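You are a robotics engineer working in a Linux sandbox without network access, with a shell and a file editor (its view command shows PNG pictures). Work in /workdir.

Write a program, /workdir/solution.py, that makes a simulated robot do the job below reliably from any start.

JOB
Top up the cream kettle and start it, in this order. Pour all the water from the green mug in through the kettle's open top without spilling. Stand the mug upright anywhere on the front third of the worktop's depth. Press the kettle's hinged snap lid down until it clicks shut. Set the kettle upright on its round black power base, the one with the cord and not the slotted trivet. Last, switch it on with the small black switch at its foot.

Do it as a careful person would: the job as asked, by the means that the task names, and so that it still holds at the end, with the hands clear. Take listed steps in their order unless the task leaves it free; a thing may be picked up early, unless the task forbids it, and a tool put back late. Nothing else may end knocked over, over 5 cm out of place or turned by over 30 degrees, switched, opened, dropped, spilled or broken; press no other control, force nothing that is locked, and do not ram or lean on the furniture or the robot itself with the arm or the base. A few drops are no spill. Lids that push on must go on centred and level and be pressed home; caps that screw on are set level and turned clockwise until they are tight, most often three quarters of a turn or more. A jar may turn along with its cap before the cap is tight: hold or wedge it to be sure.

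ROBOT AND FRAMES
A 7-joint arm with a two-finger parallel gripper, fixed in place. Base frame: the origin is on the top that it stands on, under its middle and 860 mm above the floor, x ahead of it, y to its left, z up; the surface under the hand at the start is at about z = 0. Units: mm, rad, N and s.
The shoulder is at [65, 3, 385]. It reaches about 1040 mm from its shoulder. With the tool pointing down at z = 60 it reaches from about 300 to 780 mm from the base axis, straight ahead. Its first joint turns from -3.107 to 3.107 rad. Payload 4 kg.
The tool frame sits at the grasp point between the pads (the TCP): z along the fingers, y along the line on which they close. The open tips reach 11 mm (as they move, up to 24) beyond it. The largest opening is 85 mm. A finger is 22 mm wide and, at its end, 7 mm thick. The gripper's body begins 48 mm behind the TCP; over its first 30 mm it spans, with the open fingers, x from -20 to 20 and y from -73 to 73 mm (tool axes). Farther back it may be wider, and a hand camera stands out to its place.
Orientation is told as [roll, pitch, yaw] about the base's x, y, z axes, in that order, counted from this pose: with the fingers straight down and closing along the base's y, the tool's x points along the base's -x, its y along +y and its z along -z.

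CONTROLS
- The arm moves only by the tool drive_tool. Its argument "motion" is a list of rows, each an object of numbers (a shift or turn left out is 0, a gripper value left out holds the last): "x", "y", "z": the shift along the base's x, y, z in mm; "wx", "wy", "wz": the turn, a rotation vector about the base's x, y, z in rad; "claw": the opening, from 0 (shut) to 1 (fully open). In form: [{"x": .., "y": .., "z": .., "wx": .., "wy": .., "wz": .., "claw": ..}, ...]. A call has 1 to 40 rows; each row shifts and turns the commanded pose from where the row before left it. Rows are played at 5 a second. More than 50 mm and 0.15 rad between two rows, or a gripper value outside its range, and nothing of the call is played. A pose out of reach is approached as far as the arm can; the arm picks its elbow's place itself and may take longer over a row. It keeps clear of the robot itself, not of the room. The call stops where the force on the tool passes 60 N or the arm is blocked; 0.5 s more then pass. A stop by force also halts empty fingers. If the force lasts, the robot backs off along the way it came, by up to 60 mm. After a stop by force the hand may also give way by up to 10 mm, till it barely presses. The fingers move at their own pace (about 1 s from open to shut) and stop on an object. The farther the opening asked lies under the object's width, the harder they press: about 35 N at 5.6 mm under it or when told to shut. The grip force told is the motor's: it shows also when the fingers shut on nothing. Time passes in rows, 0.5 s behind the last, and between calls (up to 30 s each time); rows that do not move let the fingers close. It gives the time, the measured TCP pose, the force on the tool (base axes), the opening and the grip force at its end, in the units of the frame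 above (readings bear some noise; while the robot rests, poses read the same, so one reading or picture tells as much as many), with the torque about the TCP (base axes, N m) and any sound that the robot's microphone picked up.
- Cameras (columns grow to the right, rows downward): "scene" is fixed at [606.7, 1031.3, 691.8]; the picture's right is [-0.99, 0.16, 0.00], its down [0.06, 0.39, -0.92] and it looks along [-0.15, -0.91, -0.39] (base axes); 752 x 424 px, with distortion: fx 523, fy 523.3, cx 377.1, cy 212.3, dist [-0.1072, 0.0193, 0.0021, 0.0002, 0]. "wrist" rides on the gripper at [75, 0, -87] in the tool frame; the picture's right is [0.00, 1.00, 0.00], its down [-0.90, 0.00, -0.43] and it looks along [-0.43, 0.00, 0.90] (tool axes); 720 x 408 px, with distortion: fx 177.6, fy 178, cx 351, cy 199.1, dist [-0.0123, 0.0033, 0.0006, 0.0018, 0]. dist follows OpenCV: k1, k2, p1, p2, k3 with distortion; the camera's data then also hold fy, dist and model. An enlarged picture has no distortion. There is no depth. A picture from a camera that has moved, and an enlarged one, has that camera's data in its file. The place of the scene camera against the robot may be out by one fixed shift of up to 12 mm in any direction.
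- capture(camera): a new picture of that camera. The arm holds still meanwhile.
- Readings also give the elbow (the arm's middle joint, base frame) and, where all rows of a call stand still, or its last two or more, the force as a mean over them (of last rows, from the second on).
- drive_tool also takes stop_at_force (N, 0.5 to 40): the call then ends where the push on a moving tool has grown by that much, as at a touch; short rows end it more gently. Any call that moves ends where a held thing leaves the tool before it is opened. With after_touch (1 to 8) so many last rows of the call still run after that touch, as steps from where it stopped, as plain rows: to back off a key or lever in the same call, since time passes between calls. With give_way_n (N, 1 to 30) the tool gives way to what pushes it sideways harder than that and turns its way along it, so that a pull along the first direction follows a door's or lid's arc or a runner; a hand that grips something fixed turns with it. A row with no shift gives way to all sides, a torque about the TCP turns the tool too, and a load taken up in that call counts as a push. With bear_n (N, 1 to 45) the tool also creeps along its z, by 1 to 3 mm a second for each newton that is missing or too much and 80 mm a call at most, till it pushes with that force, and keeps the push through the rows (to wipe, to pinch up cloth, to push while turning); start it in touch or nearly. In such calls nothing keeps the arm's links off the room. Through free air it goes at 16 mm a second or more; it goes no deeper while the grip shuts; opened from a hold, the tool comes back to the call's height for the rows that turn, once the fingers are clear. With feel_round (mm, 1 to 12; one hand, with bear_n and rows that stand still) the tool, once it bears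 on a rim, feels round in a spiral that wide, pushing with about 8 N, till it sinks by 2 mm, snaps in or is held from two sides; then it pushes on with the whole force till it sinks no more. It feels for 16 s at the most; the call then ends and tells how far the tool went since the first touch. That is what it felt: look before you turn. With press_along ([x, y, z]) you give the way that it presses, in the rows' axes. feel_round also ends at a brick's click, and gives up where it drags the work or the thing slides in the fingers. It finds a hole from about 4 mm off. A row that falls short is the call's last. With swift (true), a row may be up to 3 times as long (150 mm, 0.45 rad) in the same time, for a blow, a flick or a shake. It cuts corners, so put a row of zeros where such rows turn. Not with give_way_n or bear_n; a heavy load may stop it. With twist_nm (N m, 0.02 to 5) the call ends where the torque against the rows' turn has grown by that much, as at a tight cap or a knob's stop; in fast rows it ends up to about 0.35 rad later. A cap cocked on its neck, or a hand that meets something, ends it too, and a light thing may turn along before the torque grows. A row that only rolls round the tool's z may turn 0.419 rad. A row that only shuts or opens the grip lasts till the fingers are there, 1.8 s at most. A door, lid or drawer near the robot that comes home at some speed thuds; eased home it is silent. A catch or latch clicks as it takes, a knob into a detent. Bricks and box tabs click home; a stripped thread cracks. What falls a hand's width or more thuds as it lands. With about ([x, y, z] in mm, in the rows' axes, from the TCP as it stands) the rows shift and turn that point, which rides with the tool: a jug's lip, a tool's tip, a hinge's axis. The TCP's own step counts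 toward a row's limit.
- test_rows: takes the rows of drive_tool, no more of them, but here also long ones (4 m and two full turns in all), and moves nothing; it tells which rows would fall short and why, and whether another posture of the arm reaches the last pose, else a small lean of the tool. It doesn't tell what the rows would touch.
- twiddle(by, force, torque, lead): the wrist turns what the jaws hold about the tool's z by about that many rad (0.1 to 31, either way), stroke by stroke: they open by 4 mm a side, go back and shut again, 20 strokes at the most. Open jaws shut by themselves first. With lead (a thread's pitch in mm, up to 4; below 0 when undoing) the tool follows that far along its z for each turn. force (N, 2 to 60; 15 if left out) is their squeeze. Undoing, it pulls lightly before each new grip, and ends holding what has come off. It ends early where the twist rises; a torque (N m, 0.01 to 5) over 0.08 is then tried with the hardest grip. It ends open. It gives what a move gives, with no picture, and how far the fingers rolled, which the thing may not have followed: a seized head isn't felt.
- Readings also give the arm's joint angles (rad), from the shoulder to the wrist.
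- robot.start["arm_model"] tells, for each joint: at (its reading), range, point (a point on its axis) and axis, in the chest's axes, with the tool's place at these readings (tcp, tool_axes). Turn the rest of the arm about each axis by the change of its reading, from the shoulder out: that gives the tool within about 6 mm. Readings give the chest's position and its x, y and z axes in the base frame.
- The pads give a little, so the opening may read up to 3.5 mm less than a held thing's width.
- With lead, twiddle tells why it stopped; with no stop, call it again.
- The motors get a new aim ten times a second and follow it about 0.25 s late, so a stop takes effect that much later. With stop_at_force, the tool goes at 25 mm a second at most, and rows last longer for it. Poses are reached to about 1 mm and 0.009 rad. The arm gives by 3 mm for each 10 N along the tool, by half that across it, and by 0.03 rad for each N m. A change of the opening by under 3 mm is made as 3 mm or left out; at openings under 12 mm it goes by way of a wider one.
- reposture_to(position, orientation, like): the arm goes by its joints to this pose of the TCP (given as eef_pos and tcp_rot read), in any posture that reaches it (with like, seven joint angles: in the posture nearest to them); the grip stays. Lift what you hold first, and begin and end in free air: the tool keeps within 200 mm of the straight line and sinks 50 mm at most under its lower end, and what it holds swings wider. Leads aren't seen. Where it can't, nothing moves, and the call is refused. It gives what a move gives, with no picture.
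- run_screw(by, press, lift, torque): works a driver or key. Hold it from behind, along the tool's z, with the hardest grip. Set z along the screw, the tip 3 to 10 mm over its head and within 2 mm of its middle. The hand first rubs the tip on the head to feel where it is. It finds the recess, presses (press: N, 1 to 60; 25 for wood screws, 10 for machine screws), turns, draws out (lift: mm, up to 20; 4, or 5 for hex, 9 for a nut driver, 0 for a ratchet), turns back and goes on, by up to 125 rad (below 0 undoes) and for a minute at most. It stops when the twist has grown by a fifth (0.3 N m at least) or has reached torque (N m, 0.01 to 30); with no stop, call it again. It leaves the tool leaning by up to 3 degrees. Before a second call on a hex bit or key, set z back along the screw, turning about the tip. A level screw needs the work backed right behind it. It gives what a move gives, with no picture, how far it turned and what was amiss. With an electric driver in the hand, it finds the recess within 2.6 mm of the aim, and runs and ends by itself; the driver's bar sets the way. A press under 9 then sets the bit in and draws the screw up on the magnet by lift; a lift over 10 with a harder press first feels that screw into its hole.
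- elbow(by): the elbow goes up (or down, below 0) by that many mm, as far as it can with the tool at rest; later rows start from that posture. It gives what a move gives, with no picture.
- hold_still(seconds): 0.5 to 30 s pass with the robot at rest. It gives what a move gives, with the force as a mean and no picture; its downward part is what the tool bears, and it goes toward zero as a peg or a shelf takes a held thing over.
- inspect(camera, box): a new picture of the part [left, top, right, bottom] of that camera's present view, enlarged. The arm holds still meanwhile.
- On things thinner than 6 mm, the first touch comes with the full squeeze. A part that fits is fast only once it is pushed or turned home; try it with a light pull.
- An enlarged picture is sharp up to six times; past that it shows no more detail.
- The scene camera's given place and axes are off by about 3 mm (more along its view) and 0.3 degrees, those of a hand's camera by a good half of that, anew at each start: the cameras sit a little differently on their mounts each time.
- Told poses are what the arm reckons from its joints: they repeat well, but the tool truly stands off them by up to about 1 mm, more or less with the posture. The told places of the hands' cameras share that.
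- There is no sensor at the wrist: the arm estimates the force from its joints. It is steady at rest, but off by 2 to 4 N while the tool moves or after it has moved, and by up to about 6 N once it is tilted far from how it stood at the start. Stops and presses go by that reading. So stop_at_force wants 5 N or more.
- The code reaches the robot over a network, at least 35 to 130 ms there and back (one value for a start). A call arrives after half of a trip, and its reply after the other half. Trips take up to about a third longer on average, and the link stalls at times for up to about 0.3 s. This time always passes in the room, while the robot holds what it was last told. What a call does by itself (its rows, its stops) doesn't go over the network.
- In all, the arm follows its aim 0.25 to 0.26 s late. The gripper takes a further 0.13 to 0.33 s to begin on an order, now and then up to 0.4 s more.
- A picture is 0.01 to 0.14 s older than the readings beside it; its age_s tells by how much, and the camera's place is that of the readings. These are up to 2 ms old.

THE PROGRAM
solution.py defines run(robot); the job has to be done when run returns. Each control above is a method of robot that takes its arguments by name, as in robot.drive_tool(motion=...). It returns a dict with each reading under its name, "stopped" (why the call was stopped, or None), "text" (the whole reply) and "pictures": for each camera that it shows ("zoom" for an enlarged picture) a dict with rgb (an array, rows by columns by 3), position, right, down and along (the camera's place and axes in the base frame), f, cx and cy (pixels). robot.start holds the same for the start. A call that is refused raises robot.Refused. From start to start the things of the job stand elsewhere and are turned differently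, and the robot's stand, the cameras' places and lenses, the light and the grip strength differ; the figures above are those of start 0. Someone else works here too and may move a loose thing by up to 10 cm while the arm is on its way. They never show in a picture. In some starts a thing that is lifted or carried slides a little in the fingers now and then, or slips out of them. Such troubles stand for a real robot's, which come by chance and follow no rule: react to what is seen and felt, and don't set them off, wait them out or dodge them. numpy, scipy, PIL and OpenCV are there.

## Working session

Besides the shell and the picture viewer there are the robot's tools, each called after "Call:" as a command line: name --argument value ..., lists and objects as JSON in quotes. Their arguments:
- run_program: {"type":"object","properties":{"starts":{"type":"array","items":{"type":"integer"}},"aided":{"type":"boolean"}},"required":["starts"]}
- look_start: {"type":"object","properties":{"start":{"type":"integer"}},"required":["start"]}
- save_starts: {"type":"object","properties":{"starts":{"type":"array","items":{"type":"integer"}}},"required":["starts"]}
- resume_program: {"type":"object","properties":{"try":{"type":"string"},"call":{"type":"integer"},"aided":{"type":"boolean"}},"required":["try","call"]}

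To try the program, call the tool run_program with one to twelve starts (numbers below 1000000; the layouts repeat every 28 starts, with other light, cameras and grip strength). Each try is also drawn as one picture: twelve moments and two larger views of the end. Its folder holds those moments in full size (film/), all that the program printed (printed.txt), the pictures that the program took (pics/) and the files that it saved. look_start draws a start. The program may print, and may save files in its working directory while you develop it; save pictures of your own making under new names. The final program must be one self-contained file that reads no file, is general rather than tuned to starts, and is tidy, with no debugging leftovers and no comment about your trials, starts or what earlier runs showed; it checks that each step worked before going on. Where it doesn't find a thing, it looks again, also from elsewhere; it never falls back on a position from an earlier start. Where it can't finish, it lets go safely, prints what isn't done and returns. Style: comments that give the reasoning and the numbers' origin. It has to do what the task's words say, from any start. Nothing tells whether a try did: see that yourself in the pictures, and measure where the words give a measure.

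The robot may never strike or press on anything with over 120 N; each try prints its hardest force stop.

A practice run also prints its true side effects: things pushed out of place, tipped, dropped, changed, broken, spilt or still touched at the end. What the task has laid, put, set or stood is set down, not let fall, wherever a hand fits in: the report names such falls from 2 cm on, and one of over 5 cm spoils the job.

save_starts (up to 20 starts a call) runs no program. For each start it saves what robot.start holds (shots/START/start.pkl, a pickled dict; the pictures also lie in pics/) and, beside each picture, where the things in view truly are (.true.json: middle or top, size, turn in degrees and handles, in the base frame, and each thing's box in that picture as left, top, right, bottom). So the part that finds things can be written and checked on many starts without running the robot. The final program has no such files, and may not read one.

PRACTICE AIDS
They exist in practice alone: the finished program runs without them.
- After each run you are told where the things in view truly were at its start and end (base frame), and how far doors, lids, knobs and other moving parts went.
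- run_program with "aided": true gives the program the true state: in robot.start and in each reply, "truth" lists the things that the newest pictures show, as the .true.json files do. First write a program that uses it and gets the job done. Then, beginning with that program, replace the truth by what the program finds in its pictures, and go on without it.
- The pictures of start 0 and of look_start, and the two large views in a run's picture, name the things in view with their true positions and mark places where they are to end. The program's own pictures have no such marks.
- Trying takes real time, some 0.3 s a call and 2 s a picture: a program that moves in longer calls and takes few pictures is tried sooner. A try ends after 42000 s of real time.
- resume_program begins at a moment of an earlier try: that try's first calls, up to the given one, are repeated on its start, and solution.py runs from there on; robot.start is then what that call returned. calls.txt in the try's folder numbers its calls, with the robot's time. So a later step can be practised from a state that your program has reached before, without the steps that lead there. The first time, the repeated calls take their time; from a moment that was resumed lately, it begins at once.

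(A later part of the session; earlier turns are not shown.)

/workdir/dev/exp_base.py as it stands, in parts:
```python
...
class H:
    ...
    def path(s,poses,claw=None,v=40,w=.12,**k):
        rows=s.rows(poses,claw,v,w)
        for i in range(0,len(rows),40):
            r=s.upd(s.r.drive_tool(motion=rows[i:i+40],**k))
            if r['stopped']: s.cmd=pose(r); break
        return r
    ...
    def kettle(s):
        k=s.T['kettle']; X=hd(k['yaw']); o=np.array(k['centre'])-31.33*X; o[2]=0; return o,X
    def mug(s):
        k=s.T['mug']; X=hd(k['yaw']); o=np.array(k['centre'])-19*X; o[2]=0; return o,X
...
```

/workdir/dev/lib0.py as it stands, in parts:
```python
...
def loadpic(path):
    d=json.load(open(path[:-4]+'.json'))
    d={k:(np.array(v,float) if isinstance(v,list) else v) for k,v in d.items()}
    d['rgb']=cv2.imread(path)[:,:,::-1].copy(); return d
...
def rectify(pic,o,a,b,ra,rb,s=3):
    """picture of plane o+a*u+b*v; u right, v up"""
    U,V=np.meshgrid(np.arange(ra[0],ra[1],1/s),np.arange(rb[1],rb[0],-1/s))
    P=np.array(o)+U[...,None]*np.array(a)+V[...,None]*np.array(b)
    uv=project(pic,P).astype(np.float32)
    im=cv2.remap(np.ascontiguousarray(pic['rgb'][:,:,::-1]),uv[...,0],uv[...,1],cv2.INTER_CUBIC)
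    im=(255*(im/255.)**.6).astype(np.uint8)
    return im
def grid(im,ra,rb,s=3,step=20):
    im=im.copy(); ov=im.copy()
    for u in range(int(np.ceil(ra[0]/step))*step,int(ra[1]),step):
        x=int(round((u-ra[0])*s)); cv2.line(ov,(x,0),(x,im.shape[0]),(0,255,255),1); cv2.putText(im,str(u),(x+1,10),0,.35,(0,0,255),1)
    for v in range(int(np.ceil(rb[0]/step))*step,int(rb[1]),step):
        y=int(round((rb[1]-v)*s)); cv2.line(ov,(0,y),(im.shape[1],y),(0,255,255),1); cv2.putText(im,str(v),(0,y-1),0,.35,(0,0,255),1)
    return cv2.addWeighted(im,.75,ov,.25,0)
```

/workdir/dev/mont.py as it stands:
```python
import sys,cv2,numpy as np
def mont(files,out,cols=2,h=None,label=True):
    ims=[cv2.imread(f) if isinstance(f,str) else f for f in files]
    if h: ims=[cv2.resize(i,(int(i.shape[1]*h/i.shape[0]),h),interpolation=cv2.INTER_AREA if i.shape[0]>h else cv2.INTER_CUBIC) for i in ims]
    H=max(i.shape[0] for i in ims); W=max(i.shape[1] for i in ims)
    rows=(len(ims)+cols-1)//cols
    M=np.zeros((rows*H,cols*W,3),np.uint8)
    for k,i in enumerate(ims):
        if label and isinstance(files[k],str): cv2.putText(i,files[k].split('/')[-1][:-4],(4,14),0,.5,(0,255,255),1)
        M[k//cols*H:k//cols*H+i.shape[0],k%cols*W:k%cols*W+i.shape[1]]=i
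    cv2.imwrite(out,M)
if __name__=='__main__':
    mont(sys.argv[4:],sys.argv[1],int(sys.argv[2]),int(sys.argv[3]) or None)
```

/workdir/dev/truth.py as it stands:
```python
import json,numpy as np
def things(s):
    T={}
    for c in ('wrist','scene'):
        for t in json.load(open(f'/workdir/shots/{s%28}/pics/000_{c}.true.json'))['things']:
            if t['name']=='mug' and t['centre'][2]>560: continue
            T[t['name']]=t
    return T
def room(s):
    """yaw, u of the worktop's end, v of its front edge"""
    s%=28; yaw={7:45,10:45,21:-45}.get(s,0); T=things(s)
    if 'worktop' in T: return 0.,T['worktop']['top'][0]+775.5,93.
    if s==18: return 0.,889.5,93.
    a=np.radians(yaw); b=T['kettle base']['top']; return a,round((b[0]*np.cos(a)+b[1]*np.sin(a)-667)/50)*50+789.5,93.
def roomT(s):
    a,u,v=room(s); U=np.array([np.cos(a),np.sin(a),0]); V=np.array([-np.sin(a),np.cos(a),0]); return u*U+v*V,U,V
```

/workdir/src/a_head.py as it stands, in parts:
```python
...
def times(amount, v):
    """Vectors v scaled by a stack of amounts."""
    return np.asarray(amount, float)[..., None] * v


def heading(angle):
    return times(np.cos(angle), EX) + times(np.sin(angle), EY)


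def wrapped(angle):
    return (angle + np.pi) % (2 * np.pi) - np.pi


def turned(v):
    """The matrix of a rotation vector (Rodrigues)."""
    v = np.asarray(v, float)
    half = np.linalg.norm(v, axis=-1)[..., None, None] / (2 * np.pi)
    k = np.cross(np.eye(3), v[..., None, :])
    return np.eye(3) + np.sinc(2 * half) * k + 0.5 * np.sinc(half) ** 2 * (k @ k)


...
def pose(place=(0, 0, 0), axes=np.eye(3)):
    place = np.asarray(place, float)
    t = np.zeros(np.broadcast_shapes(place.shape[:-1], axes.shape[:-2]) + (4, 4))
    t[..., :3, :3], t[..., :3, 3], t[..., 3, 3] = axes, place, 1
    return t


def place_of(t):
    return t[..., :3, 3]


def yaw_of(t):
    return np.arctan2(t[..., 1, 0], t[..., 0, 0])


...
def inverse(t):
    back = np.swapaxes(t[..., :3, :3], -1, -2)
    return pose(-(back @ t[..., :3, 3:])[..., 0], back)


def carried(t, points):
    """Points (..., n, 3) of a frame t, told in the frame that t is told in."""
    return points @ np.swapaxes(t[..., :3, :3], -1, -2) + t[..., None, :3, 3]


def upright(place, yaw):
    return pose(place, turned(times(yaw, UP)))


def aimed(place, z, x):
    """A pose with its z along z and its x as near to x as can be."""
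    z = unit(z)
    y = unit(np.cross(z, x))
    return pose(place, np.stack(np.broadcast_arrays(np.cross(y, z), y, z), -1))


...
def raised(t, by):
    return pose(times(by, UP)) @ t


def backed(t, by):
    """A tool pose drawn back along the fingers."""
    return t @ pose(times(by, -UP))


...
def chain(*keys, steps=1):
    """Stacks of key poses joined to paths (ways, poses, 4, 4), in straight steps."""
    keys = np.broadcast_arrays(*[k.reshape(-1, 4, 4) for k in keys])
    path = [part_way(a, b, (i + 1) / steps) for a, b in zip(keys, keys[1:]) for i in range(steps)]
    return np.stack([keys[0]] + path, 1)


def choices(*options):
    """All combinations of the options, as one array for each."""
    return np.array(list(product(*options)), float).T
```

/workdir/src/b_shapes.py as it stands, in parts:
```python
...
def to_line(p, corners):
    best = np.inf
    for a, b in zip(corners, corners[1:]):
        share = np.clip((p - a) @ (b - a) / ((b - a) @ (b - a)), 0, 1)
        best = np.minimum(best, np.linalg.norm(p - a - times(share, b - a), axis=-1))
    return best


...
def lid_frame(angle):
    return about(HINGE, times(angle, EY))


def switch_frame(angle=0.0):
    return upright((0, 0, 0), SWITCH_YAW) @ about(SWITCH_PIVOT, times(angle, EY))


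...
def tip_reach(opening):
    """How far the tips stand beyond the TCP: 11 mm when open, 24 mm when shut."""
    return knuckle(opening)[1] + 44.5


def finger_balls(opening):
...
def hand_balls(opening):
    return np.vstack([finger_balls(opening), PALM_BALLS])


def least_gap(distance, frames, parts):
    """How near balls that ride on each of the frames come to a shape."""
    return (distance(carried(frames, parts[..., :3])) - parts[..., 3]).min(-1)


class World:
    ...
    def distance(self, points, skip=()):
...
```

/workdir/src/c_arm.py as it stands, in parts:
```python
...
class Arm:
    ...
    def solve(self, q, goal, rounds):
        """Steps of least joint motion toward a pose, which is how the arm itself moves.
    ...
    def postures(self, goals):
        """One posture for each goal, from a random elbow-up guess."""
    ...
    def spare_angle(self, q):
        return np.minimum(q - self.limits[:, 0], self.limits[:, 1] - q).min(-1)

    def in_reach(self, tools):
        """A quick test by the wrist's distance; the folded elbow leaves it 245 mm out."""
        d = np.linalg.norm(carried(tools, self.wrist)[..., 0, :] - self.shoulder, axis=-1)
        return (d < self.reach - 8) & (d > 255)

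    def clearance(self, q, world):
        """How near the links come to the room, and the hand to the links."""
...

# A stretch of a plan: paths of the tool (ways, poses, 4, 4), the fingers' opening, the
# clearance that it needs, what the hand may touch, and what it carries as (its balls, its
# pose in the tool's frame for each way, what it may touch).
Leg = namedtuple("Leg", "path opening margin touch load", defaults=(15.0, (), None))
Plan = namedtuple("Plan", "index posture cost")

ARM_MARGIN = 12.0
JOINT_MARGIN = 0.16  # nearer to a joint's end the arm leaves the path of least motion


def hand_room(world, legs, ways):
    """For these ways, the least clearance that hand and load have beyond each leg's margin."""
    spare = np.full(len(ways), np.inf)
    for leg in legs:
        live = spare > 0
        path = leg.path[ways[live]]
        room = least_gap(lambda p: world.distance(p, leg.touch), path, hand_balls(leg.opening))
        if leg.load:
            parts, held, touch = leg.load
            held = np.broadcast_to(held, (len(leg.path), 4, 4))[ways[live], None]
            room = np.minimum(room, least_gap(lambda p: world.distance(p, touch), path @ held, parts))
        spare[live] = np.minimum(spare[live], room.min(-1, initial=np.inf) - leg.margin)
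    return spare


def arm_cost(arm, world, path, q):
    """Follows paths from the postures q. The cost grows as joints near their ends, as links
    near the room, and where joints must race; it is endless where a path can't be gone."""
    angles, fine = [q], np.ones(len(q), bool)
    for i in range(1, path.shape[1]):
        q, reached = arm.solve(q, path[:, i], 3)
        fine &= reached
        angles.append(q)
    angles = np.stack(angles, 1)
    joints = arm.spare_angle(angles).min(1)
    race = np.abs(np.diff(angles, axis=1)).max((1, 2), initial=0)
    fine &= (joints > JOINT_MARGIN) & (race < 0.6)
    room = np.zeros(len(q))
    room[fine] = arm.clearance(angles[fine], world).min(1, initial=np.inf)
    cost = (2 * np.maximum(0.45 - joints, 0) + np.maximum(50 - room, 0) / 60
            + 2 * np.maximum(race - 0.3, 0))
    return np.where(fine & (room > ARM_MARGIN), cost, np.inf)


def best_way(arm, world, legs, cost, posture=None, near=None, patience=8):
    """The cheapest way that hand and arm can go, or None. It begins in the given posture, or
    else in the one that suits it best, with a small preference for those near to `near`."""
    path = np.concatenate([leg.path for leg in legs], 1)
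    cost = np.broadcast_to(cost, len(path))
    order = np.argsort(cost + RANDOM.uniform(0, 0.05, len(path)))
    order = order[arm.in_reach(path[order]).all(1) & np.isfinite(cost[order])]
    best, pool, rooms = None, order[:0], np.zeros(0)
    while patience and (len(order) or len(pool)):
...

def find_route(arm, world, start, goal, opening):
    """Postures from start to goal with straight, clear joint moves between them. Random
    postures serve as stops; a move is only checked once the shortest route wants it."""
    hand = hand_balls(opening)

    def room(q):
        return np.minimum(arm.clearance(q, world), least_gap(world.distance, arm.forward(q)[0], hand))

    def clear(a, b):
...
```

```bash
cd /workdir && python3 dev/mont.py view/a.png 2 0 shots/0/pics/000_scene.png shots/0/pics/000_wrist.png shots/3/pics/000_scene.png shots/3/pics/000_wrist.png shots/21/pics/000_scene.png shots/21/pics/000_wrist.png && ls runs/004_start3/pics runs/007_start20/pics && python3 - <<'E'
import sys; sys.path.insert(0,'dev')
from truth import *
for s in range(28):
    T=things(s); c,U,V=roomT(s)
    def rel(p): p=np.array(p)-c; return (round(p@U),round(p@V))
    a=room(s)[0]
    k=T['kettle']; m=T.get('mug')
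    ky=np.radians(k['yaw']); ko=np.array(k['centre'])-31.33*np.array([np.cos(ky),np.sin(ky),0])
    my=np.radians(m['yaw']); mo=np.array(m['centre'])-19*np.array([np.cos(my),np.sin(my),0])
    b=T.get('kettle base')
    print(s,'yaw',round(np.degrees(a)),'K',ko[:2].round(),rel(ko),k['yaw'],'M',mo[:2].round(),rel(mo),m['yaw'],'B',b and b.get('top',b.get('centre')), b and rel(b.get('top',b.get('centre'))))
E
```

```text
runs/004_start3/pics:
000_scene.json
000_scene.png
000_wrist.json
000_wrist.png
001_zoom.json
001_zoom.png
002_zoom.json
002_zoom.png
003_zoom.json
003_zoom.png
004_zoom.json
004_zoom.png
006_zoom.json
006_zoom.png
007_wrist.json
007_wrist.png
012_wrist.json
012_wrist.png
013_zoom.json
013_zoom.png
015_wrist.json
015_wrist.png
016_scene.json
016_scene.png

runs/007_start20/pics:
000_scene.json
000_scene.png
000_wrist.json
000_wrist.png
004_wrist.json
004_wrist.png
006_wrist.json
006_wrist.png
007_zoom.json
007_zoom.png
013_wrist.json
013_wrist.png
021_wrist.json
021_wrist.png
023_wrist.json
023_wrist.png
024_zoom.json
024_zoom.png
027_wrist.json
027_wrist.png
028_zoom.json
028_zoom.png
030_wrist.json
030_wrist.png
031_zoom.json
031_zoom.png
033_wrist.json
033_wrist.png
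034_zoom.json
034_zoom.png
037_wrist.json
037_wrist.png
038_zoom.json
038_zoom.png
040_wrist.json
040_wrist.png
041_zoom.json
041_zoom.png
043_wrist.json
043_wrist.png
044_zoom.json
044_zoom.png
047_wrist.json
047_wrist.png
048_zoom.json
048_zoom.png
050_wrist.json
050_wrist.png
051_zoom.json
051_zoom.png
053_wrist.json
053_wrist.png
054_zoom.json
054_zoom.png
057_wrist.json
057_wrist.png
058_zoom.json
058_zoom.png
063_wrist.json
063_wrist.png
070_wrist.json
070_wrist.png
0 yaw 0 K [649. -14.] (-240, -107) 155.0 M [371.   4.] (-518, -89) 138.0 B [767.0, -496.0, 17.0] (-122, -589)
1 yaw 0 K [495. -28.] (-344, -121) 83.0 M [305.  31.] (-534, -62) 21.0 B [717.0, -496.0, 17.0] (-122, -589)
2 yaw 0 K [652. -30.] (-238, -123) 131.0 M [402. -96.] (-488, -189) 98.0 B [694.0, -500.0, 17.0] (-196, -593)
3 yaw 0 K [730.  -6.] (-59, -99) -176.0 M [321. -58.] (-469, -151) -132.0 B [667.0, -496.0, 17.0] (-122, -589)
4 yaw 0 K [526.  -1.] (-314, -94) 5.0 M [339. -89.] (-501, -182) 179.0 B [717.0, -496.0, 17.0] (-122, -589)
5 yaw 0 K [567. -56.] (-272, -149) 83.0 M [332. -37.] (-507, -130) 164.0 B [717.0, -496.0, 17.0] (-122, -589)
6 yaw 0 K [699. -16.] (-191, -109) -161.0 M [389.  31.] (-501, -62) -172.0 B [784.0, -538.0, 17.0] (-106, -631)
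7 yaw 45 K [491. 462.] (-166, -113) 136.0 M [319. 221.] (-457, -162) -106.0 B [858.0, 156.0, 17.0] (-122, -589)
8 yaw 0 K [823.   5.] (-67, -88) 162.0 M [382. -62.] (-508, -155) 169.0 B [767.0, -496.0, 17.0] (-122, -589)
9 yaw 0 K [559.  12.] (-330, -81) -105.0 M [356. -29.] (-533, -122) -164.0 B [767.0, -496.0, 17.0] (-122, -589)
10 yaw 45 K [389. 390.] (-289, -92) 20.0 M [303. 217.] (-472, -154) -175.0 B [858.0, 156.0, 17.0] (-122, -589)
11 yaw 0 K [592.  36.] (-247, -57) -111.0 M [368.   8.] (-471, -85) -76.0 B [717.0, -496.0, 17.0] (-122, -589)
12 yaw 0 K [680. -30.] (-159, -123) 164.0 M [301.  72.] (-538, -21) -103.0 B [717.0, -496.0, 17.0] (-122, -589)
13 yaw 0 K [783.  12.] (-157, -81) -36.0 M [420. -36.] (-520, -129) 145.0 B [699.0, -537.0, 17.0] (-240, -630)
14 yaw 0 K [751. -15.] (-88, -108) 174.0 M [361.  -3.] (-478, -96) 100.0 B [717.0, -496.0, 17.0] (-122, -589)
15 yaw 0 K [594.  -8.] (-296, -101) -7.0 M [402.  18.] (-488, -75) -101.0 B [767.0, -496.0, 17.0] (-122, -589)
16 yaw 0 K [542.  12.] (-298, -81) -7.0 M [292.  32.] (-547, -61) -47.0 B [717.0, -496.0, 17.0] (-122, -589)
17 yaw 0 K [763.  42.] (-126, -51) -178.0 M [435.  -4.] (-455, -97) 118.0 B [767.0, -496.0, 17.0] (-122, -589)
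18 yaw 0 K [669.  30.] (-220, -63) -56.0 M [411. -60.] (-479, -153) 65.0 B [817.0, -482.0, 17.0] (-72, -575)
19 yaw 0 K [658. -17.] (-231, -110) 141.0 M [405. -53.] (-485, -146) -58.0 B [767.0, -496.0, 17.0] (-122, -589)
20 yaw 0 K [535.  24.] (-255, -69) -45.0 M [340.  43.] (-450, -50) -160.0 B [667.0, -496.0, 17.0] (-122, -589)
21 yaw -45 K [ 415. -377.] (-229, -66) 141.0 M [ 173. -205.] (-522, -116) -98.0 B [121.0, -822.0, 17.0] (-123, -589)
22 yaw 0 K [517. -35.] (-272, -128) 79.0 M [293.  34.] (-496, -59) -38.0 B [667.0, -496.0, 17.0] (-122, -589)
23 yaw 0 K [605.  35.] (-235, -58) -99.0 M [340. -62.] (-500, -155) -17.0 B [717.0, -496.0, 17.0] (-122, -589)
24 yaw 0 K [547. -15.] (-292, -108) -13.0 M [348.  30.] (-492, -63) -105.0 B [717.0, -496.0, 17.0] (-122, -589)
25 yaw 0 K [598. -15.] (-292, -108) 90.0 M [374.  48.] (-515, -45) -60.0 B [767.0, -496.0, 17.0] (-122, -589)
26 yaw 0 K [763.  11.] (-126, -82) -9.0 M [379. -72.] (-511, -165) 99.0 B [767.0, -496.0, 17.0] (-122, -589)
27 yaw 0 K [576.  46.] (-263, -47) -98.0 M [363.  29.] (-476, -64) 21.0 B [717.0, -496.0, 17.0] (-122, -589)
```

View /workdir/view/a.png

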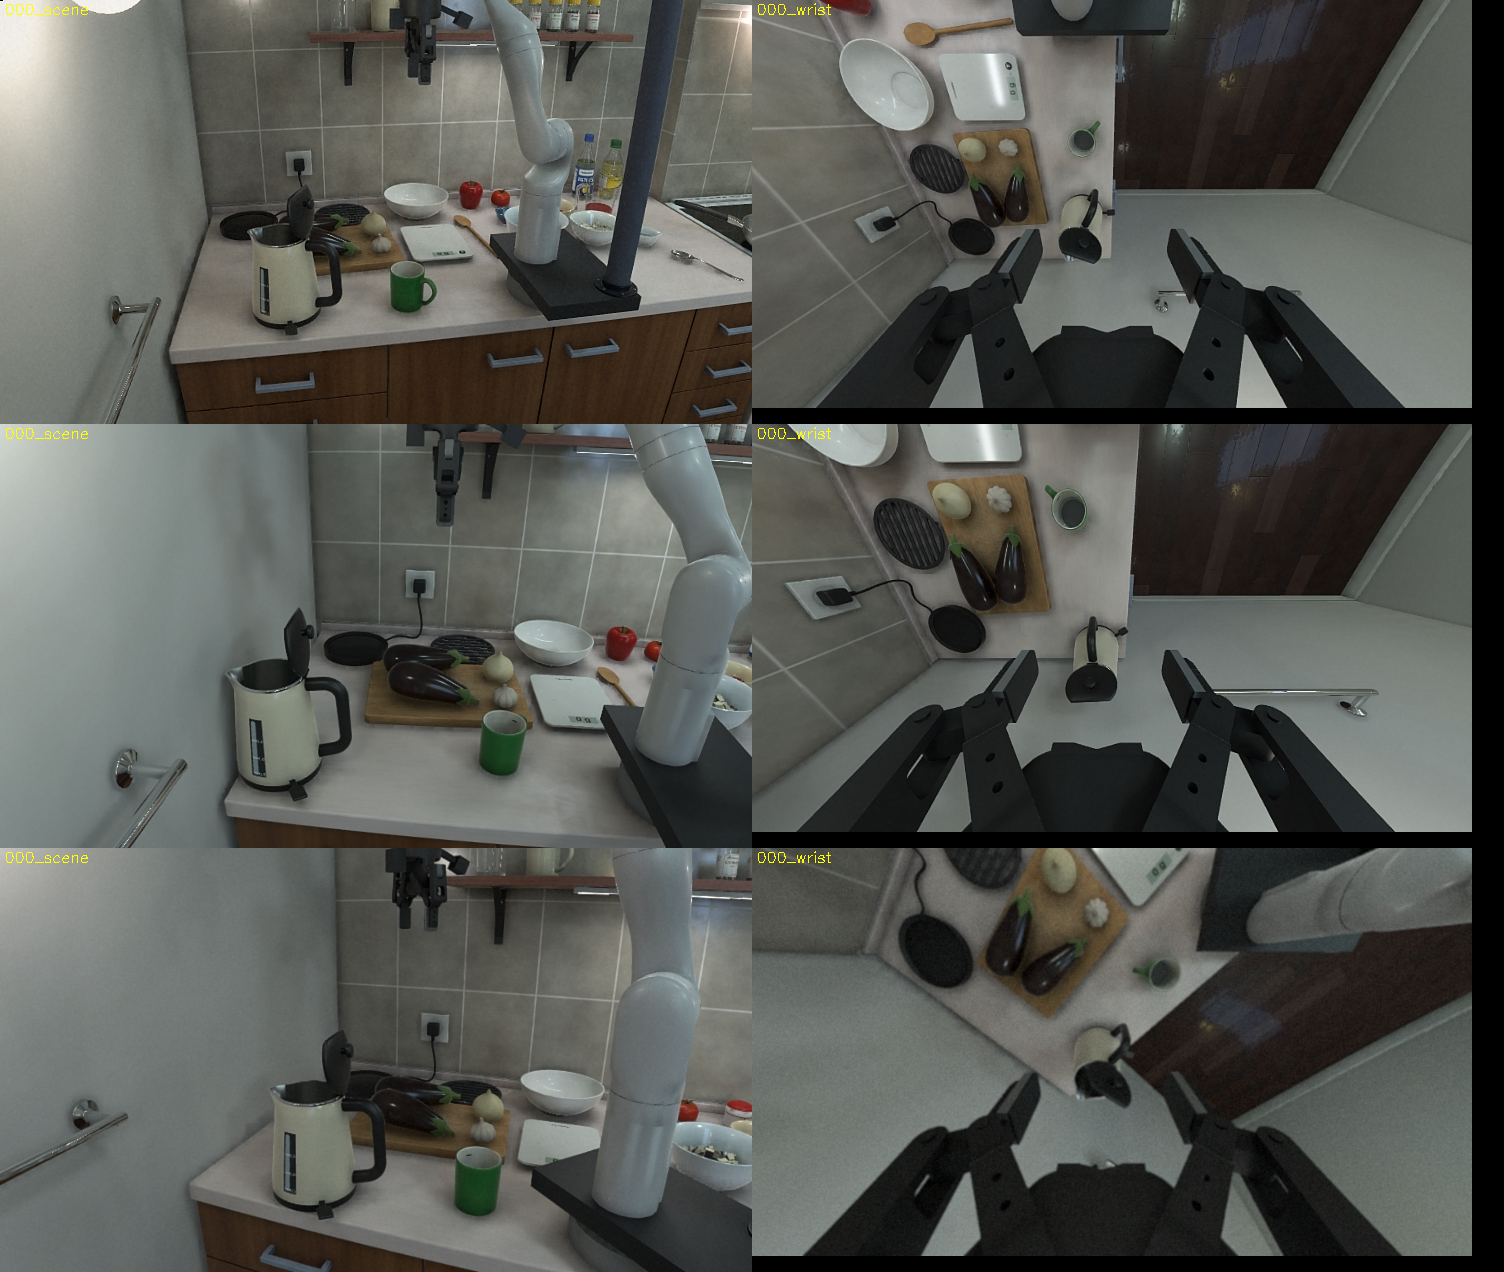

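```bash
cd /workdir && cat dev/e1.py dev/e2.py dev/e3.py dev/e4.py; cat runs/008_start20/calls.txt | tail -5; ls runs/008_start20
```

```text
def run(robot):
    h=H(robot); o,X=h.kettle(); Y=np.cross(Z,X)
    R=frame(-Z,X)
    def lid(a,d,n):
        a=np.radians(a); return o+X*(61.5-d*np.cos(a)+n*np.sin(a))+Z*(199+d*np.sin(a)+n*np.cos(a))
    R=frame(-Z*np.cos(.5)-X*np.sin(.5),X)
    tip=lambda P:P-24*R[:,2]
    h.rep(tip(lid(90,98,40))+Z*60,R); h.claw(0); h.show('shut')
    h.go(tip(lid(90,98,30)))
    for a in (82,76,70,60,45,30,20,12,8,5,2,0,-2,-4,-6,-8):
        h.go(tip(lid(a,98,12)),v=10,stop_at_force=35); h.still(); h.show(f'a{a}',['kettle lid','kettle'])
        if a in (70,30,8): h.zoom('scene',o+Z*230,130)
        if h.T['kettle lid']['now']<1: break
    h.go(h.cmd[0]+Z*60); h.show('up',['kettle lid','kettle'])
    h.zoom('scene',o+Z*200,110)
    h.claw(.7)
    o,X=h.kettle()
    for name,x,z,tilt in (('top',95,186,0),('corner45',122,180,45),('deep45',126,160,45),('deep20',125,155,20),('bar70',132,125,70)):
        t=np.radians(tilt); R=frame(-Z*np.cos(t)-X*np.sin(t),X+Z); P=o+X*x+Z*z
        h.go(P-R[:,2]*70,R); h.go(P,v=15,stop_at_force=15); h.show(name+' at')
        h.claw(0); h.still(); h.show(name+' grip',['kettle'])
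        h.go(P+Z*10,v=5); h.still(); h.show(name+' 10',['kettle'])
        h.go(P+Z*22,v=5); h.still(2); h.show(name+' 22',['kettle'])
        h.zoom('scene',o+Z*130+X*40,170)
        h.go(P,v=5,stop_at_force=25); h.claw(.7); h.show(name+' down',['kettle'])
        h.go(P-R[:,2]*70,v=20); o,X=h.kettle()
    h.save()
def run(robot):
    h=H(robot); h.cap('scene'); o,X=h.kettle(); Y=np.cross(Z,X)
    def trial(name,P,R,op,cl,back=70,rep=False):
        if rep: h.rep(P-R[:,2]*130+Z*40,R)
        h.claw(op/85); h.go(P-R[:,2]*back,R); h.go(P,v=15,stop_at_force=15); h.still(); h.show(name+' at',['kettle'])
        h.claw(cl/85); h.still(); h.show(name+' grip',['kettle'])
        for dz in (15,35):
            h.go(P+Z*dz,v=5); h.still(2); h.show(name+' %d'%dz,['kettle'])
        h.still(8); h.show(name+' late',['kettle'])
        h.zoom('scene',o+Z*130+X*40,170)
        h.go(P,v=5,stop_at_force=30); h.claw(op/85); h.show(name+' down',['kettle'])
        h.go(P-R[:,2]*back,v=20)
    h.go(h.cmd[0]+X*150)
    R=frame(-Z,X); trial('deep0',o+X*124+Z*150,R,50,0)
    o,X=h.kettle(); Y=np.cross(Z,X)
    t=.5; R=frame(-Z*np.cos(t)-X*np.sin(t),X); trial('tipbody',o+X*83+Z*172,R,50,0,back=60)
    h.go(h.cmd[0]+Z*80+X*40)
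    first=True
    for al,zt,op,cl in ((45,126,68,55),(45,126,68,0),(25,135,55,0),(0,145,50,0)):
        o,X=h.kettle(); Y=np.cross(Z,X); a=np.radians(al)
        zz=unit(Y-.3*X); Xo=np.cross(zz,Z)
        R=frame(zz,Xo*np.sin(a)+Z*np.cos(a))
        if first: h.rep(o+X*124+Z*330-zz*130,R); first=False
        trial(f'wedge{al}_{cl}',o+X*123.5+Z*zt,R,op,cl)
    h.save()
def run(robot):
    h=H(robot); m,Xm=h.mug(); o,X=h.kettle()
    ph=np.radians(20); a=hd(-115); R=frame(a*np.cos(ph)-Z*np.sin(ph),Z); P=m+Z*55
    h.rep(P-R[:,2]*120+Z*150,R); h.go(P-R[:,2]*120); h.cap('wrist'); h.go(P-R[:,2]*60); h.cap('wrist'); h.zoom('scene',m+Z*60,110)
    h.go(P,v=10,stop_at_force=10); h.still(); h.show('at',['mug'])
    h.claw(0); h.still(); h.show('grip',['mug']); h.cap('wrist')
    h.go(P+Z*30,v=6); h.still(); h.show('lift',['mug'])
    h.go(P+Z*230,v=15); h.show('up',['mug'])
    a2=hd(-90); p=hd(0); R2=rot(Z*np.radians(25))@R
    lip=lambda H_:o-p*20+Z*H_
    def at(th,H_):
        T=rot(np.cross(Z,p)*np.radians(th)); return lip(H_)-T@(p*39+Z*40),T@R2
    h.go(*at(0,325),v=15); h.still(); h.show('over',['mug']); h.cap('wrist')
    for th,H_ in ((15,310),(30,285),(40,272),(50,265),(60,258),(70,252),(80,246),(90,240),(100,238),(110,235),(120,235)):
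        h.go(*at(th,H_),v=8,w=.035); h.show('th%d'%th,['mug']); h.cap('wrist'); h.zoom('scene',o+Z*240,110)
    h.still(2); h.show('end')
    h.path([at(90,245),at(45,280),at(0,325)]); h.still(); h.show('back',['mug','kettle lid']); h.cap('wrist')
    h.go(P+Z*230,R); h.go(P+Z*10); h.go(P-Z*3,v=4,stop_at_force=8); h.show('down',['mug']); h.claw(1); h.go(P-R[:,2]*120); h.show('off',['mug']); h.cap('wrist')
    h.save()
def run(robot):
    h=H(robot); o=np.array([557,2,0.])-31.33*hd(-45); h.cap('scene')
    ph=np.radians(20); a=hd(-20); R2=frame(a*np.cos(ph)-Z*np.sin(ph),Z); p=hd(-20+GAM)
    def at(th,H_,off):
        T=rot(np.cross(Z,p)*np.radians(th)); return o+p*off+Z*H_-T@(p*39+Z*40),T@R2
    h.go(h.cmd[0]+Z*100); h.go(*at(0,400,-10),v=15); h.go(*at(30,HH+20,0)); h.show('over',['mug'])
    for th in (50,60,70,80,90,105):
        h.go(*at(th,HH,0),v=8,w=RATE); h.show('th%d'%th,['mug']); h.cap('wrist'); h.zoom('scene',o+Z*250,130)
    h.still(2); h.go(*at(0,400,-10)); h.go(h.cmd[0]-hd(0)*100); h.zoom('scene',o+Z*50,150); h.cap('wrist'); h.show('end',['kettle lid'])
GAM,HH,RATE=30,345,.05
44 54.8 s drive_tool
45 56.1 s drive_tool
46 56.1 s capture
47 56.2 s inspect
48 56.3 s capture
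calls.txt
film
film.png
pics
printed.txt
solution.py
```

```bash
cd /workdir && python3 - <<'E'
import sys; sys.path.insert(0,'dev')
from truth import *; from lib0 import *; from mont import mont
ims=[]
for s in (0,2,6,13,18,21):
    c,U,V=roomT(s); p=loadpic(f'shots/{s}/pics/000_wrist.png')
    im=rectify(p,c+[0,0,20],U,V,(-560,60),(-800,-230),s=.8); ims.append(grid(im,(-560,60),(-800,-230),.8,100))
mont(ims,'view/a.png',3)
E
```

```text
(no output)
```

View /workdir/view/a.png

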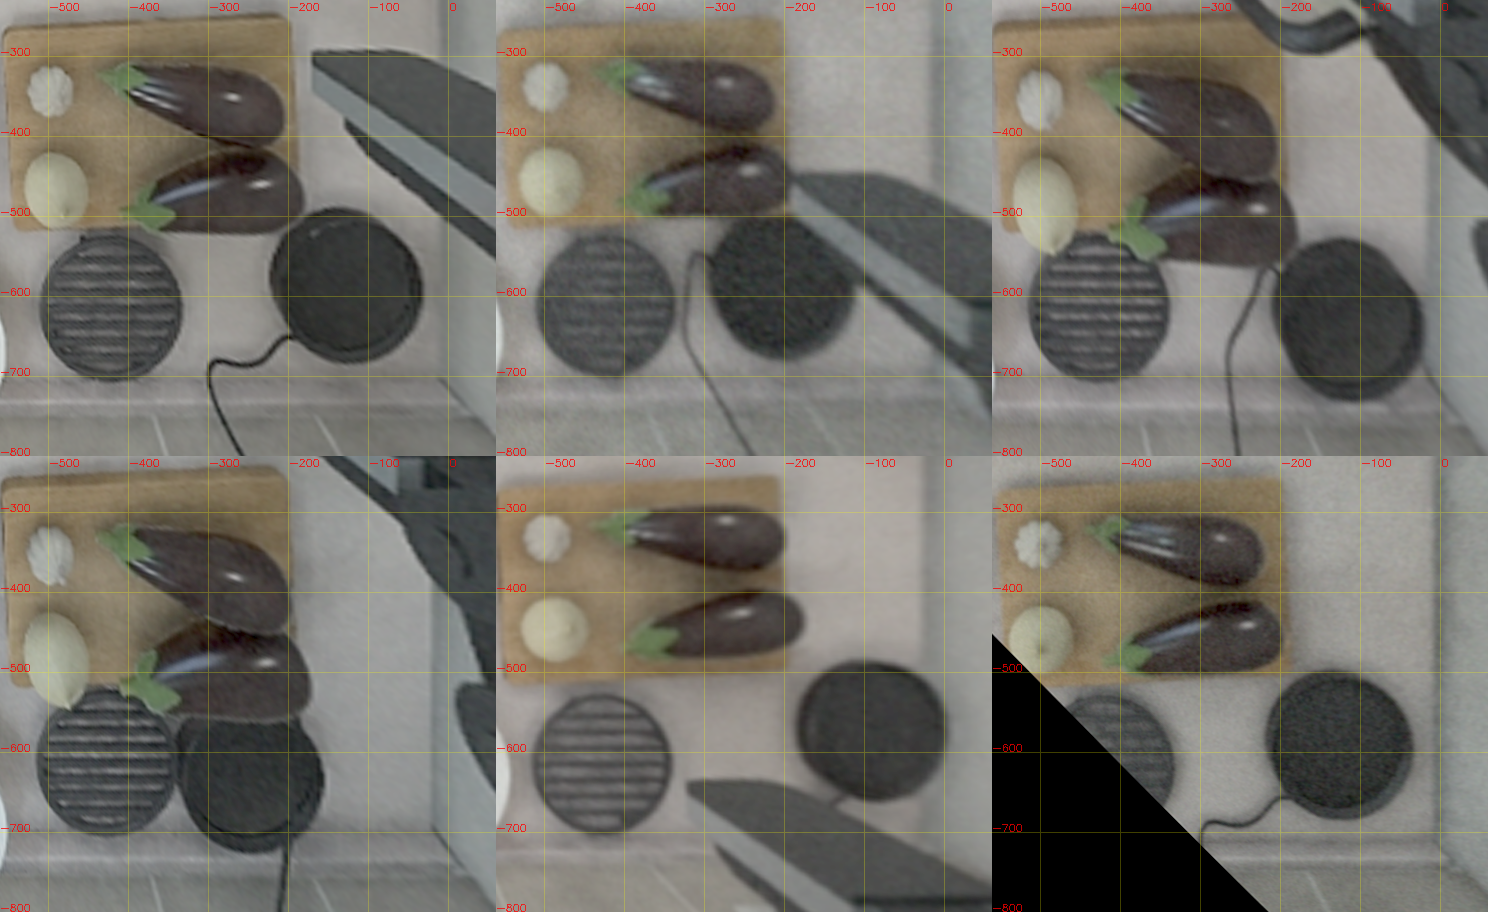

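```bash
cd /workdir && python3 - <<'E'
import re
s=open('src/c_arm.py').read()
a=s.index('# A stretch of a plan:'); b=s.index('def arm_cost'); c=s.index('def best_way'); d=s.index('def find_route')
new1='''# A stretch of a plan: paths of the tool (ways, poses, 4, 4), the fingers' opening, the
# clearance that it needs, what the hand may touch, and what it carries as (its balls, its
# pose in the tool's frame for each way, what it may touch).
Leg = namedtuple("Leg", "path opening margin touch load", defaults=(15.0, (), None))
Plan = namedtuple("Plan", "index paths posture cost")

ARM_MARGIN = 12.0
JOINT_MARGIN = 0.16  # nearer to a joint's end the arm leaves the path of least motion


def spare_room(arm, world, legs):
    """For each way, the least clearance that hand and load have beyond each leg's margin.
    The legs' ends come first, since most ways fail there."""
    spare = np.where(np.all([arm.in_reach(leg.path).all(1) for leg in legs], 0), np.inf, -1)
    for part, leg in product((np.s_[-1:], np.s_[:-1]), legs[::-1]):
        live = spare > 0
        path = leg.path[live, part]
        if not path.size:
            continue
        room = least_gap(lambda p: world.distance(p, leg.touch), path, hand_balls(leg.opening))
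        if leg.load:
            parts, held, touch = leg.load
            path = path @ np.broadcast_to(held, (len(live), 4, 4))[live, None]
            room = np.minimum(room, least_gap(lambda p: world.distance(p, touch), path, parts))
        spare[live] = np.minimum(spare[live], room.min(-1) - leg.margin)
    return spare


'''
new2='''def best_way(arm, world, ways, posture=None, near=None, patience=16):
    """The cheapest way that hand and arm can go, or None. `ways` are their costs and a
    function that gives the legs of some of them. The way begins in the given posture, or
    else in the one that suits it best, with a small preference for those near to `near`."""
    cost, legs_of = ways
    order, best = np.argsort(cost + RANDOM.uniform(0, 0.05, len(cost))), None
    while patience and len(order) and not (best and best.cost < cost[order[0]] + 0.2):
        pool, total = order[:0], np.zeros(0)
        while len(order) and len(pool) < 24:
            batch, order = order[:60], order[60:]
            room = spare_room(arm, world, legs_of(batch))
            pool = np.r_[pool, batch[room > 0]]
            total = np.r_[total, (cost[batch] + np.maximum(10 - room, 0) / 25)[room > 0]]
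        if not len(pool):
            break
        patience -= 1
        legs = legs_of(pool)
        path = np.concatenate([leg.path for leg in legs], 1)
        if posture is None:
            tried = np.repeat(np.arange(len(pool)), max(8, 200 // len(pool)))
            q, fine = arm.postures(path[tried, 0])
        else:
            tried = np.arange(len(pool))
            q, fine = arm.solve(np.tile(posture, (len(pool), 1)), path[:, 0], 6)
        tried, q = tried[fine], q[fine]
        total = total[tried] + arm_cost(arm, world, path[tried], q)
        if near is not None:
            total += 0.02 * np.abs(q - near).sum(1)
        if total.min(initial=np.inf) < (best.cost if best else np.inf):
            i = np.argmin(total)
            best = Plan(pool[tried[i]], [leg.path[tried[i]] for leg in legs], q[i], total[i])
    return best


'''
new_cost='''def arm_cost(arm, world, path, q):
    """Follows paths from the postures q. The cost grows as joints near their ends, as links
    near the room, and where joints must race; it is endless where a path can't be gone."""
    cost = np.full(len(q), np.inf)
    live, angles = np.arange(len(q)), q[:, None]
    for i in range(path.shape[1]):
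        q, fine = arm.solve(angles[:, -1], path[live, i], 3)
        fine &= (arm.spare_angle(q) > JOINT_MARGIN) & (np.abs(q - angles[:, -1]).max(1) < 0.7)
        live, angles = live[fine], np.concatenate([angles, q[:, None]], 1)[fine]
        if not len(live):
            return cost
    joints = arm.spare_angle(angles).min(1)
    race = np.abs(np.diff(angles, axis=1)).max((1, 2))
    room = arm.clearance(angles[:, 1:], world).min(1)
    cost[live] = np.where(room > ARM_MARGIN, 0, np.inf) + (
        2 * np.maximum(0.45 - joints, 0) + np.maximum(50 - room, 0) / 60
        + 2 * np.maximum(race - 0.4, 0))
    return cost


'''
open('src/c_arm.py','w').write(s[:a]+new1+new_cost+new2+s[d:])
E
cat > src/d_ways.py <<'E'
# ---------------------------------------------------------------- ways to do each step
# Each function gives the costs of many ways and a function that makes their legs.

STAND_OFF = 90.0  # the hand stops this far short of a thing and looks at it again
PINCH = 45.0  # the opening that passes the kettle's handle with 10 mm on each side


def slanted(turn, dip):
    """The direction with this heading that points down by this angle."""
    return times(np.cos(dip), heading(turn)) - times(np.sin(dip), UP)


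def at_height(t, z):
    return raised(t, z - t[..., 2, 3])


def carry(start, end, z):
    """A thing's path: straight up to the height z, across, and straight down."""
    up, over = at_height(start, z), at_height(end, z)
    return np.concatenate([chain(start, up, steps=3), chain(up, over, steps=7)[:, 1:],
                           chain(over, end, steps=2)[:, 1:]], 1)


def mug_grips():
    """Tool poses in the mug's frame that take it across its middle with the camera on top,
    each as low as the palm allows, so that the fingers stay away from the rim."""
    heights = np.arange(48, 77, 4)
    turn, dip, z = choices(np.arange(-180, 180, 10) * DEG, np.array([16, 26, 38, 52]) * DEG, heights)
    grips = backed(aimed(times(z, UP), slanted(turn, dip), UP), 4)
    fine = np.minimum(least_gap(to_mug, grips, PALM_BALLS), least_gap(
        lambda p: to_line(p, MUG_HANDLE) - MUG_HANDLE_RADIUS, grips, finger_balls(78))) > 4.5
    return grips[fine & (np.cumsum(fine.reshape(-1, len(heights)), 1).ravel() == 1)]


def taking(grip, opening, name):
    """The legs on which the open hand comes to a grip along its fingers."""
    return [Leg(chain(backed(grip, STAND_OFF)), opening),
            Leg(chain(backed(grip, STAND_OFF), grip, steps=2)[:, 1:], opening, 6, (name,))]


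# The lip's height over the kettle's rim at each tilt, so that the mug's wall and foot clear
# the rim by 15 mm. Water first runs back along the wall, so the lip is past the middle.
POUR_TILT = np.array([0, 15, 30, 45, 60, 75, 90, 105, 120]) * DEG
POUR_HEIGHT = np.array([112, 114, 106, 88, 66, 44, 26, 20, 20])
POUR_AHEAD = np.array([12, 12, 14, 16, 16, 14, 10, 8, 8])


def pouring(kettle, lip, toward, extra):
    """The mug's poses as it tilts over the point of its rim at the angle `lip`."""
    lip, toward, extra = (np.asarray(v)[:, None] for v in (lip, toward, extra))
    where = (place_of(kettle) + times(POUR_AHEAD, heading(toward))
             + times(KETTLE_HEIGHT + POUR_HEIGHT + extra, UP))
    tilt = turned(times(POUR_TILT, heading(toward + np.pi / 2)))
    return (pose(where, tilt) @ upright((0, 0, 0), toward - lip)
            @ pose(-MUG_RADIUS * heading(lip) - MUG_HEIGHT * UP))


def pour_ways(world, grips, mug, in_hand):
    """From the mug's pose `mug` to the end of the pour. Water that meets a finger or the
    handle is thrown about and so is water from high up, so these cost the most."""
    which, aside, toward, extra = choices(range(len(grips)), np.arange(-60, 61, 15) * DEG,
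                                          np.arange(0, 360, 12) * DEG, [0, 20, 40])
    grip = grips[which.astype(int)]
    lip = wrapped(np.arctan2(grip[:, 1, 2], grip[:, 0, 2]) + aside)
    swing = np.abs(wrapped(toward - lip - yaw_of(mug)))
    keep = (np.abs(lip) > 39 * DEG) & (swing < 165 * DEG)
    grip, aside, toward, extra, lip, swing = (v[keep] for v in (grip, aside, toward, extra, lip, swing))
    cost = (extra / 30 + (aside / (60 * DEG)) ** 2 * 0.7 + 0.1 * swing
            + np.maximum(60 - np.abs(lip) / DEG, 0) / 50 + np.maximum(grip[:, 2, 3] - 58, 0) / 60)

    def legs(i):
        pour = pouring(world.kettle, lip[i], toward[i], extra[i])
        path = carry(raised(mug, 25), pour[:, 0], OVER_LID) @ grip[i, None]
        held = inverse(grip[i])
        return ([] if in_hand else taking(mug @ grip[i], FULL_OPENING, "mug")) + [
            Leg(path, 78, 10, ("mug",), (MUG_BALLS, held, ("mug",))),
            Leg(pour @ grip[i, None], 78, 8, ("mug",), (MUG_BALLS, held, ("mug",)))]

    return cost, legs


OVER_LID = 330.0  # the open lid's top is at 305


def mug_spots(world):
    """Places on the middle of the front third, and costs that keep them from the kettle."""
    x, y = choices(np.arange(-800, -150, 25), -DEPTH / 6 + np.array([-35, 0, 35]))
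    spots = carried(world.room, np.column_stack([x, y, 0 * x]))
    apart = np.linalg.norm(spots - place_of(world.kettle), axis=1)
    return spots, np.maximum(380 - apart, 0) / 150 + np.abs(y + DEPTH / 6) / 200


def mug_down_ways(world, mug, grip):
    """From the mug's pose in the hand to a place on the front third, and off it."""
    spots, spot_cost = mug_spots(world)
    which, swing = choices(range(len(spots)), np.arange(-165, 166, 15) * DEG)
    which = which.astype(int)

    def legs(i):
        spot = upright(spots[which[i]], yaw_of(mug) + swing[i])
        path = carry(mug, raised(spot, 25), OVER_LID if mug[2, 3] > 150 else 40) @ grip
        return [Leg(path[:, 1:], 78, 10, ("mug",), (MUG_BALLS, inverse(grip), ("mug",))),
                Leg(chain(spot @ grip, backed(spot @ grip, STAND_OFF), steps=2), FULL_OPENING, 8,
                    ("mug",))]

    return spot_cost[which] + 0.08 * np.abs(swing), legs


def mug_turn_ways(world):
    """To stand the mug elsewhere and turned, by a pinch on the top of its handle."""
    raise NotImplementedError


def pointing(lean, toward, roll):
    """Poses of the shut hand, leaning away from a heading, that have the lowest part of the
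    fingertips at the origin: the middle of their end, of an edge, or a corner."""
    tools = aimed((0, 0, 0), slanted(toward, np.pi / 2 - lean), heading(toward)) @ upright((0, 0, 0), roll)
    corners = carried(tools, np.array([[x, y, tip_reach(0)] for x in (-10, 10) for y in (-6, 6)]))
    weight = np.exp(-corners[..., 2:] / 1.5)
    lowest = (weight * corners).sum(1) / weight.sum(1)
    lowest[:, 2] = corners[..., 2].min(1)
    return pose(-lowest) @ tools


def pressing_hands():
    lean, toward, roll = choices(np.array([8, 20, 32, 44, 54]) * DEG, np.arange(0, 360, 20) * DEG,
                                 np.arange(4) * np.pi / 2)
    return pointing(lean, toward, roll), lean


def lid_ways(world):
    """The fingertips sweep the open lid over by its knob and come down on the knob's middle.
    A push that isn't straight down would slide the kettle."""
    hands, lean = pressing_hands()
    behind = carried(lid_frame(LID_OPEN), KNOB[None])[0] + [38, 0, -6]
    spots = [behind + 70 * UP, behind, behind - 85 * EX, KNOB + 40 * UP, KNOB - 3 * UP]

    def legs(i):
        high, start, swept, over, down = (pose(p) @ hands[i] for p in carried(world.kettle, np.array(spots)))
        sweep = [Leg(chain(high, start, steps=2), 0, 8), Leg(chain(swept), 0, 10, ("kettle",))]
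        return (sweep if world.lid > 20 * DEG else []) + [
            Leg(chain(raised(over, 30), over), 0, 10, ("lid",)), Leg(chain(down), 0, 4, ("lid",))]

    return lean ** 2, legs


def switch_ways(world, kettles):
    """The fingertips come straight down on the paddle, for each of these kettle poses."""
    hands, lean = pressing_hands()
    which, hand = choices(range(len(kettles)), range(len(hands))).astype(int)
    spots = carried(kettles @ switch_frame(), PRESS_POINT[None])[:, 0]

    def legs(i):
        touch = pose(spots[which[i]]) @ hands[hand[i]]
        over = raised(touch, 18)
        return [Leg(chain(backed(over, STAND_OFF), over, steps=2), 0, 7),
                Leg(chain(raised(touch, -3)), 0, 5, ("switch",))]

    return (lean[hand] - 20 * DEG) ** 2, legs


PRESS_POINT = np.array([115, 0, 26.0])
WRENCH = 58.0  # the opening that leaves 13 mm to the handle's bar and the same to the body


def kettle_grips():
    """Tool poses in the kettle's frame with one finger inside the handle's upright bar and
    one outside it. Pads on the bar's sides would let the 1.5 kg swing down between them."""
    side, dip, out = choices([-1, 1], np.array([20, 35, 50]) * DEG, np.array([0, 10]) * DEG)
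    along = slanted(side * (np.pi / 2 + out), dip)
    place = np.array([126, 0, 128.0]) - 3 * along
    return aimed(place, along, UP), dip, out


def kettle_ways(world, yaw_cost, kettle, held=None):
    """From the kettle's pose to the base, and off its handle."""
    grips, dip, out = kettle_grips() if held is None else (held[None], np.zeros(1), np.zeros(1))
    which, yaw, round_by = choices(range(len(grips)), range(len(yaw_cost)), [0, 1])
    which, yaw = which.astype(int), yaw.astype(int)
    swing = wrapped(BASE_YAWS[yaw] - yaw_of(kettle))
    swing -= round_by * np.sign(swing) * 2 * np.pi
    cost = yaw_cost[yaw] + 0.1 * np.abs(swing) + 1.5 * out[which] + 0.5 * np.abs(dip[which] - 35 * DEG)
    keep = np.isfinite(cost) & (np.abs(swing) < 250 * DEG)
    grip, swing = grips[which[keep]], swing[keep]

    def legs(i):
        share = np.linspace(0, 1, 11)
        across = upright(at_height(pose(place_of(kettle) + times(share, place_of(world.base) - place_of(kettle))),
                                   OVER_CLUTTER)[:, :3, 3], yaw_of(kettle) + swing[i, None] * share)
        seated = at_height(across[:, -1], BASE_SEAT)
        load = (KETTLE_BALLS, inverse(grip[i]), ("kettle",))
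        return (taking(kettle @ grip[i], WRENCH, "kettle") if held is None else []) + [
            Leg(chain(raised(kettle, 25), across[:, 0], steps=2) @ grip[i, None], 24, 8, ("kettle",), load),
            Leg(across[:, 1:] @ grip[i, None], 24, 10, ("kettle",), load),
            Leg(chain(across[:, -1], seated, steps=2)[:, 1:] @ grip[i, None], 24, 6, ("kettle",)),
            Leg(chain(seated @ grip[i], backed(seated @ grip[i], STAND_OFF), steps=2), WRENCH, 6, ("kettle",))]

    return cost[keep], legs


BASE_YAWS = np.arange(0, 360, 10) * DEG
OVER_CLUTTER = CLUTTER + 35
E
python3 - <<'E'
import json
for s in (0,13):
    for t in json.load(open(f'/workdir/shots/{s}/pics/000_wrist.true.json'))['things']: print({k:v for k,v in t.items() if k!='box'})
E
```

```text
{'name': 'mug', 'centre': [357.0, 17.0, 48.0], 'size': [116.0, 78.0, 95.0], 'yaw': 138.0, 'tilt': 0, 'foot_top_z': [0.0, 95.0], 'handles': [[317.0, 53.0, 56.0]]}
{'name': 'kettle', 'centre': [621.0, -1.0, 98.0], 'size': [219.0, 156.0, 196.0], 'yaw': 155.0, 'tilt': 0, 'foot_top_z': [0.0, 196.0], 'handles': [[536.0, 39.0, 113.0]]}
{'name': 'worktop', 'top': [114.0, -32.0, 0.0], 'size': [1551.0, 250.0], 'yaw': 180.0}
{'name': 'kettle lid', 'centre': [601.0, 8.0, 256.0], 'handles': [[582.0, 17.0, 276.0]], 'moves': 'turns', 'axis': [-0.43, -0.9, 0.0], 'pivot': [593.0, 12.0, 199.0], 'now': 81.9, 'shut_open': [0.0, 82.0]}
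{'name': 'kettle base', 'top': [767.0, -496.0, 17.0], 'size': [20.0, 20.0], 'yaw': 180.0}
{'name': 'kettle switch', 'centre': [640.0, 97.0, 22.0], 'handles': [[640.0, 102.0, 26.0]], 'moves': 'turns', 'axis': [-1.0, -0.08, 0.0], 'pivot': [643.0, 58.0, 22.0], 'now': -0.0, 'shut_open': [0.0, 14.0]}
{'name': 'mug', 'centre': [404.0, -25.0, 48.0], 'size': [116.0, 78.0, 95.0], 'yaw': 145.0, 'tilt': 0, 'foot_top_z': [0.0, 95.0], 'handles': [[361.0, 6.0, 56.0]]}
{'name': 'kettle', 'centre': [808.0, -6.0, 98.0], 'size': [219.0, 156.0, 196.0], 'yaw': -36.0, 'tilt': 0, 'foot_top_z': [0.0, 196.0], 'handles': [[884.0, -61.0, 113.0]]}
{'name': 'worktop', 'top': [164.0, -32.0, 0.0], 'size': [1551.0, 250.0], 'yaw': 180.0}
{'name': 'kettle lid', 'centre': [826.0, -18.0, 256.0], 'handles': [[843.0, -31.0, 276.0]], 'moves': 'turns', 'axis': [0.59, 0.81, 0.0], 'pivot': [833.0, -24.0, 199.0], 'now': 81.9, 'shut_open': [0.0, 82.0]}
{'name': 'kettle base', 'top': [699.0, -537.0, 17.0], 'size': [20.0, 20.0], 'yaw': 10.0}
{'name': 'kettle switch', 'centre': [771.0, -98.0, 22.0], 'handles': [[770.0, -103.0, 26.0]], 'moves': 'turns', 'axis': [0.99, -0.11, 0.0], 'pivot': [775.0, -59.0, 22.0], 'now': -0.0, 'shut_open': [0.0, 14.0]}
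```

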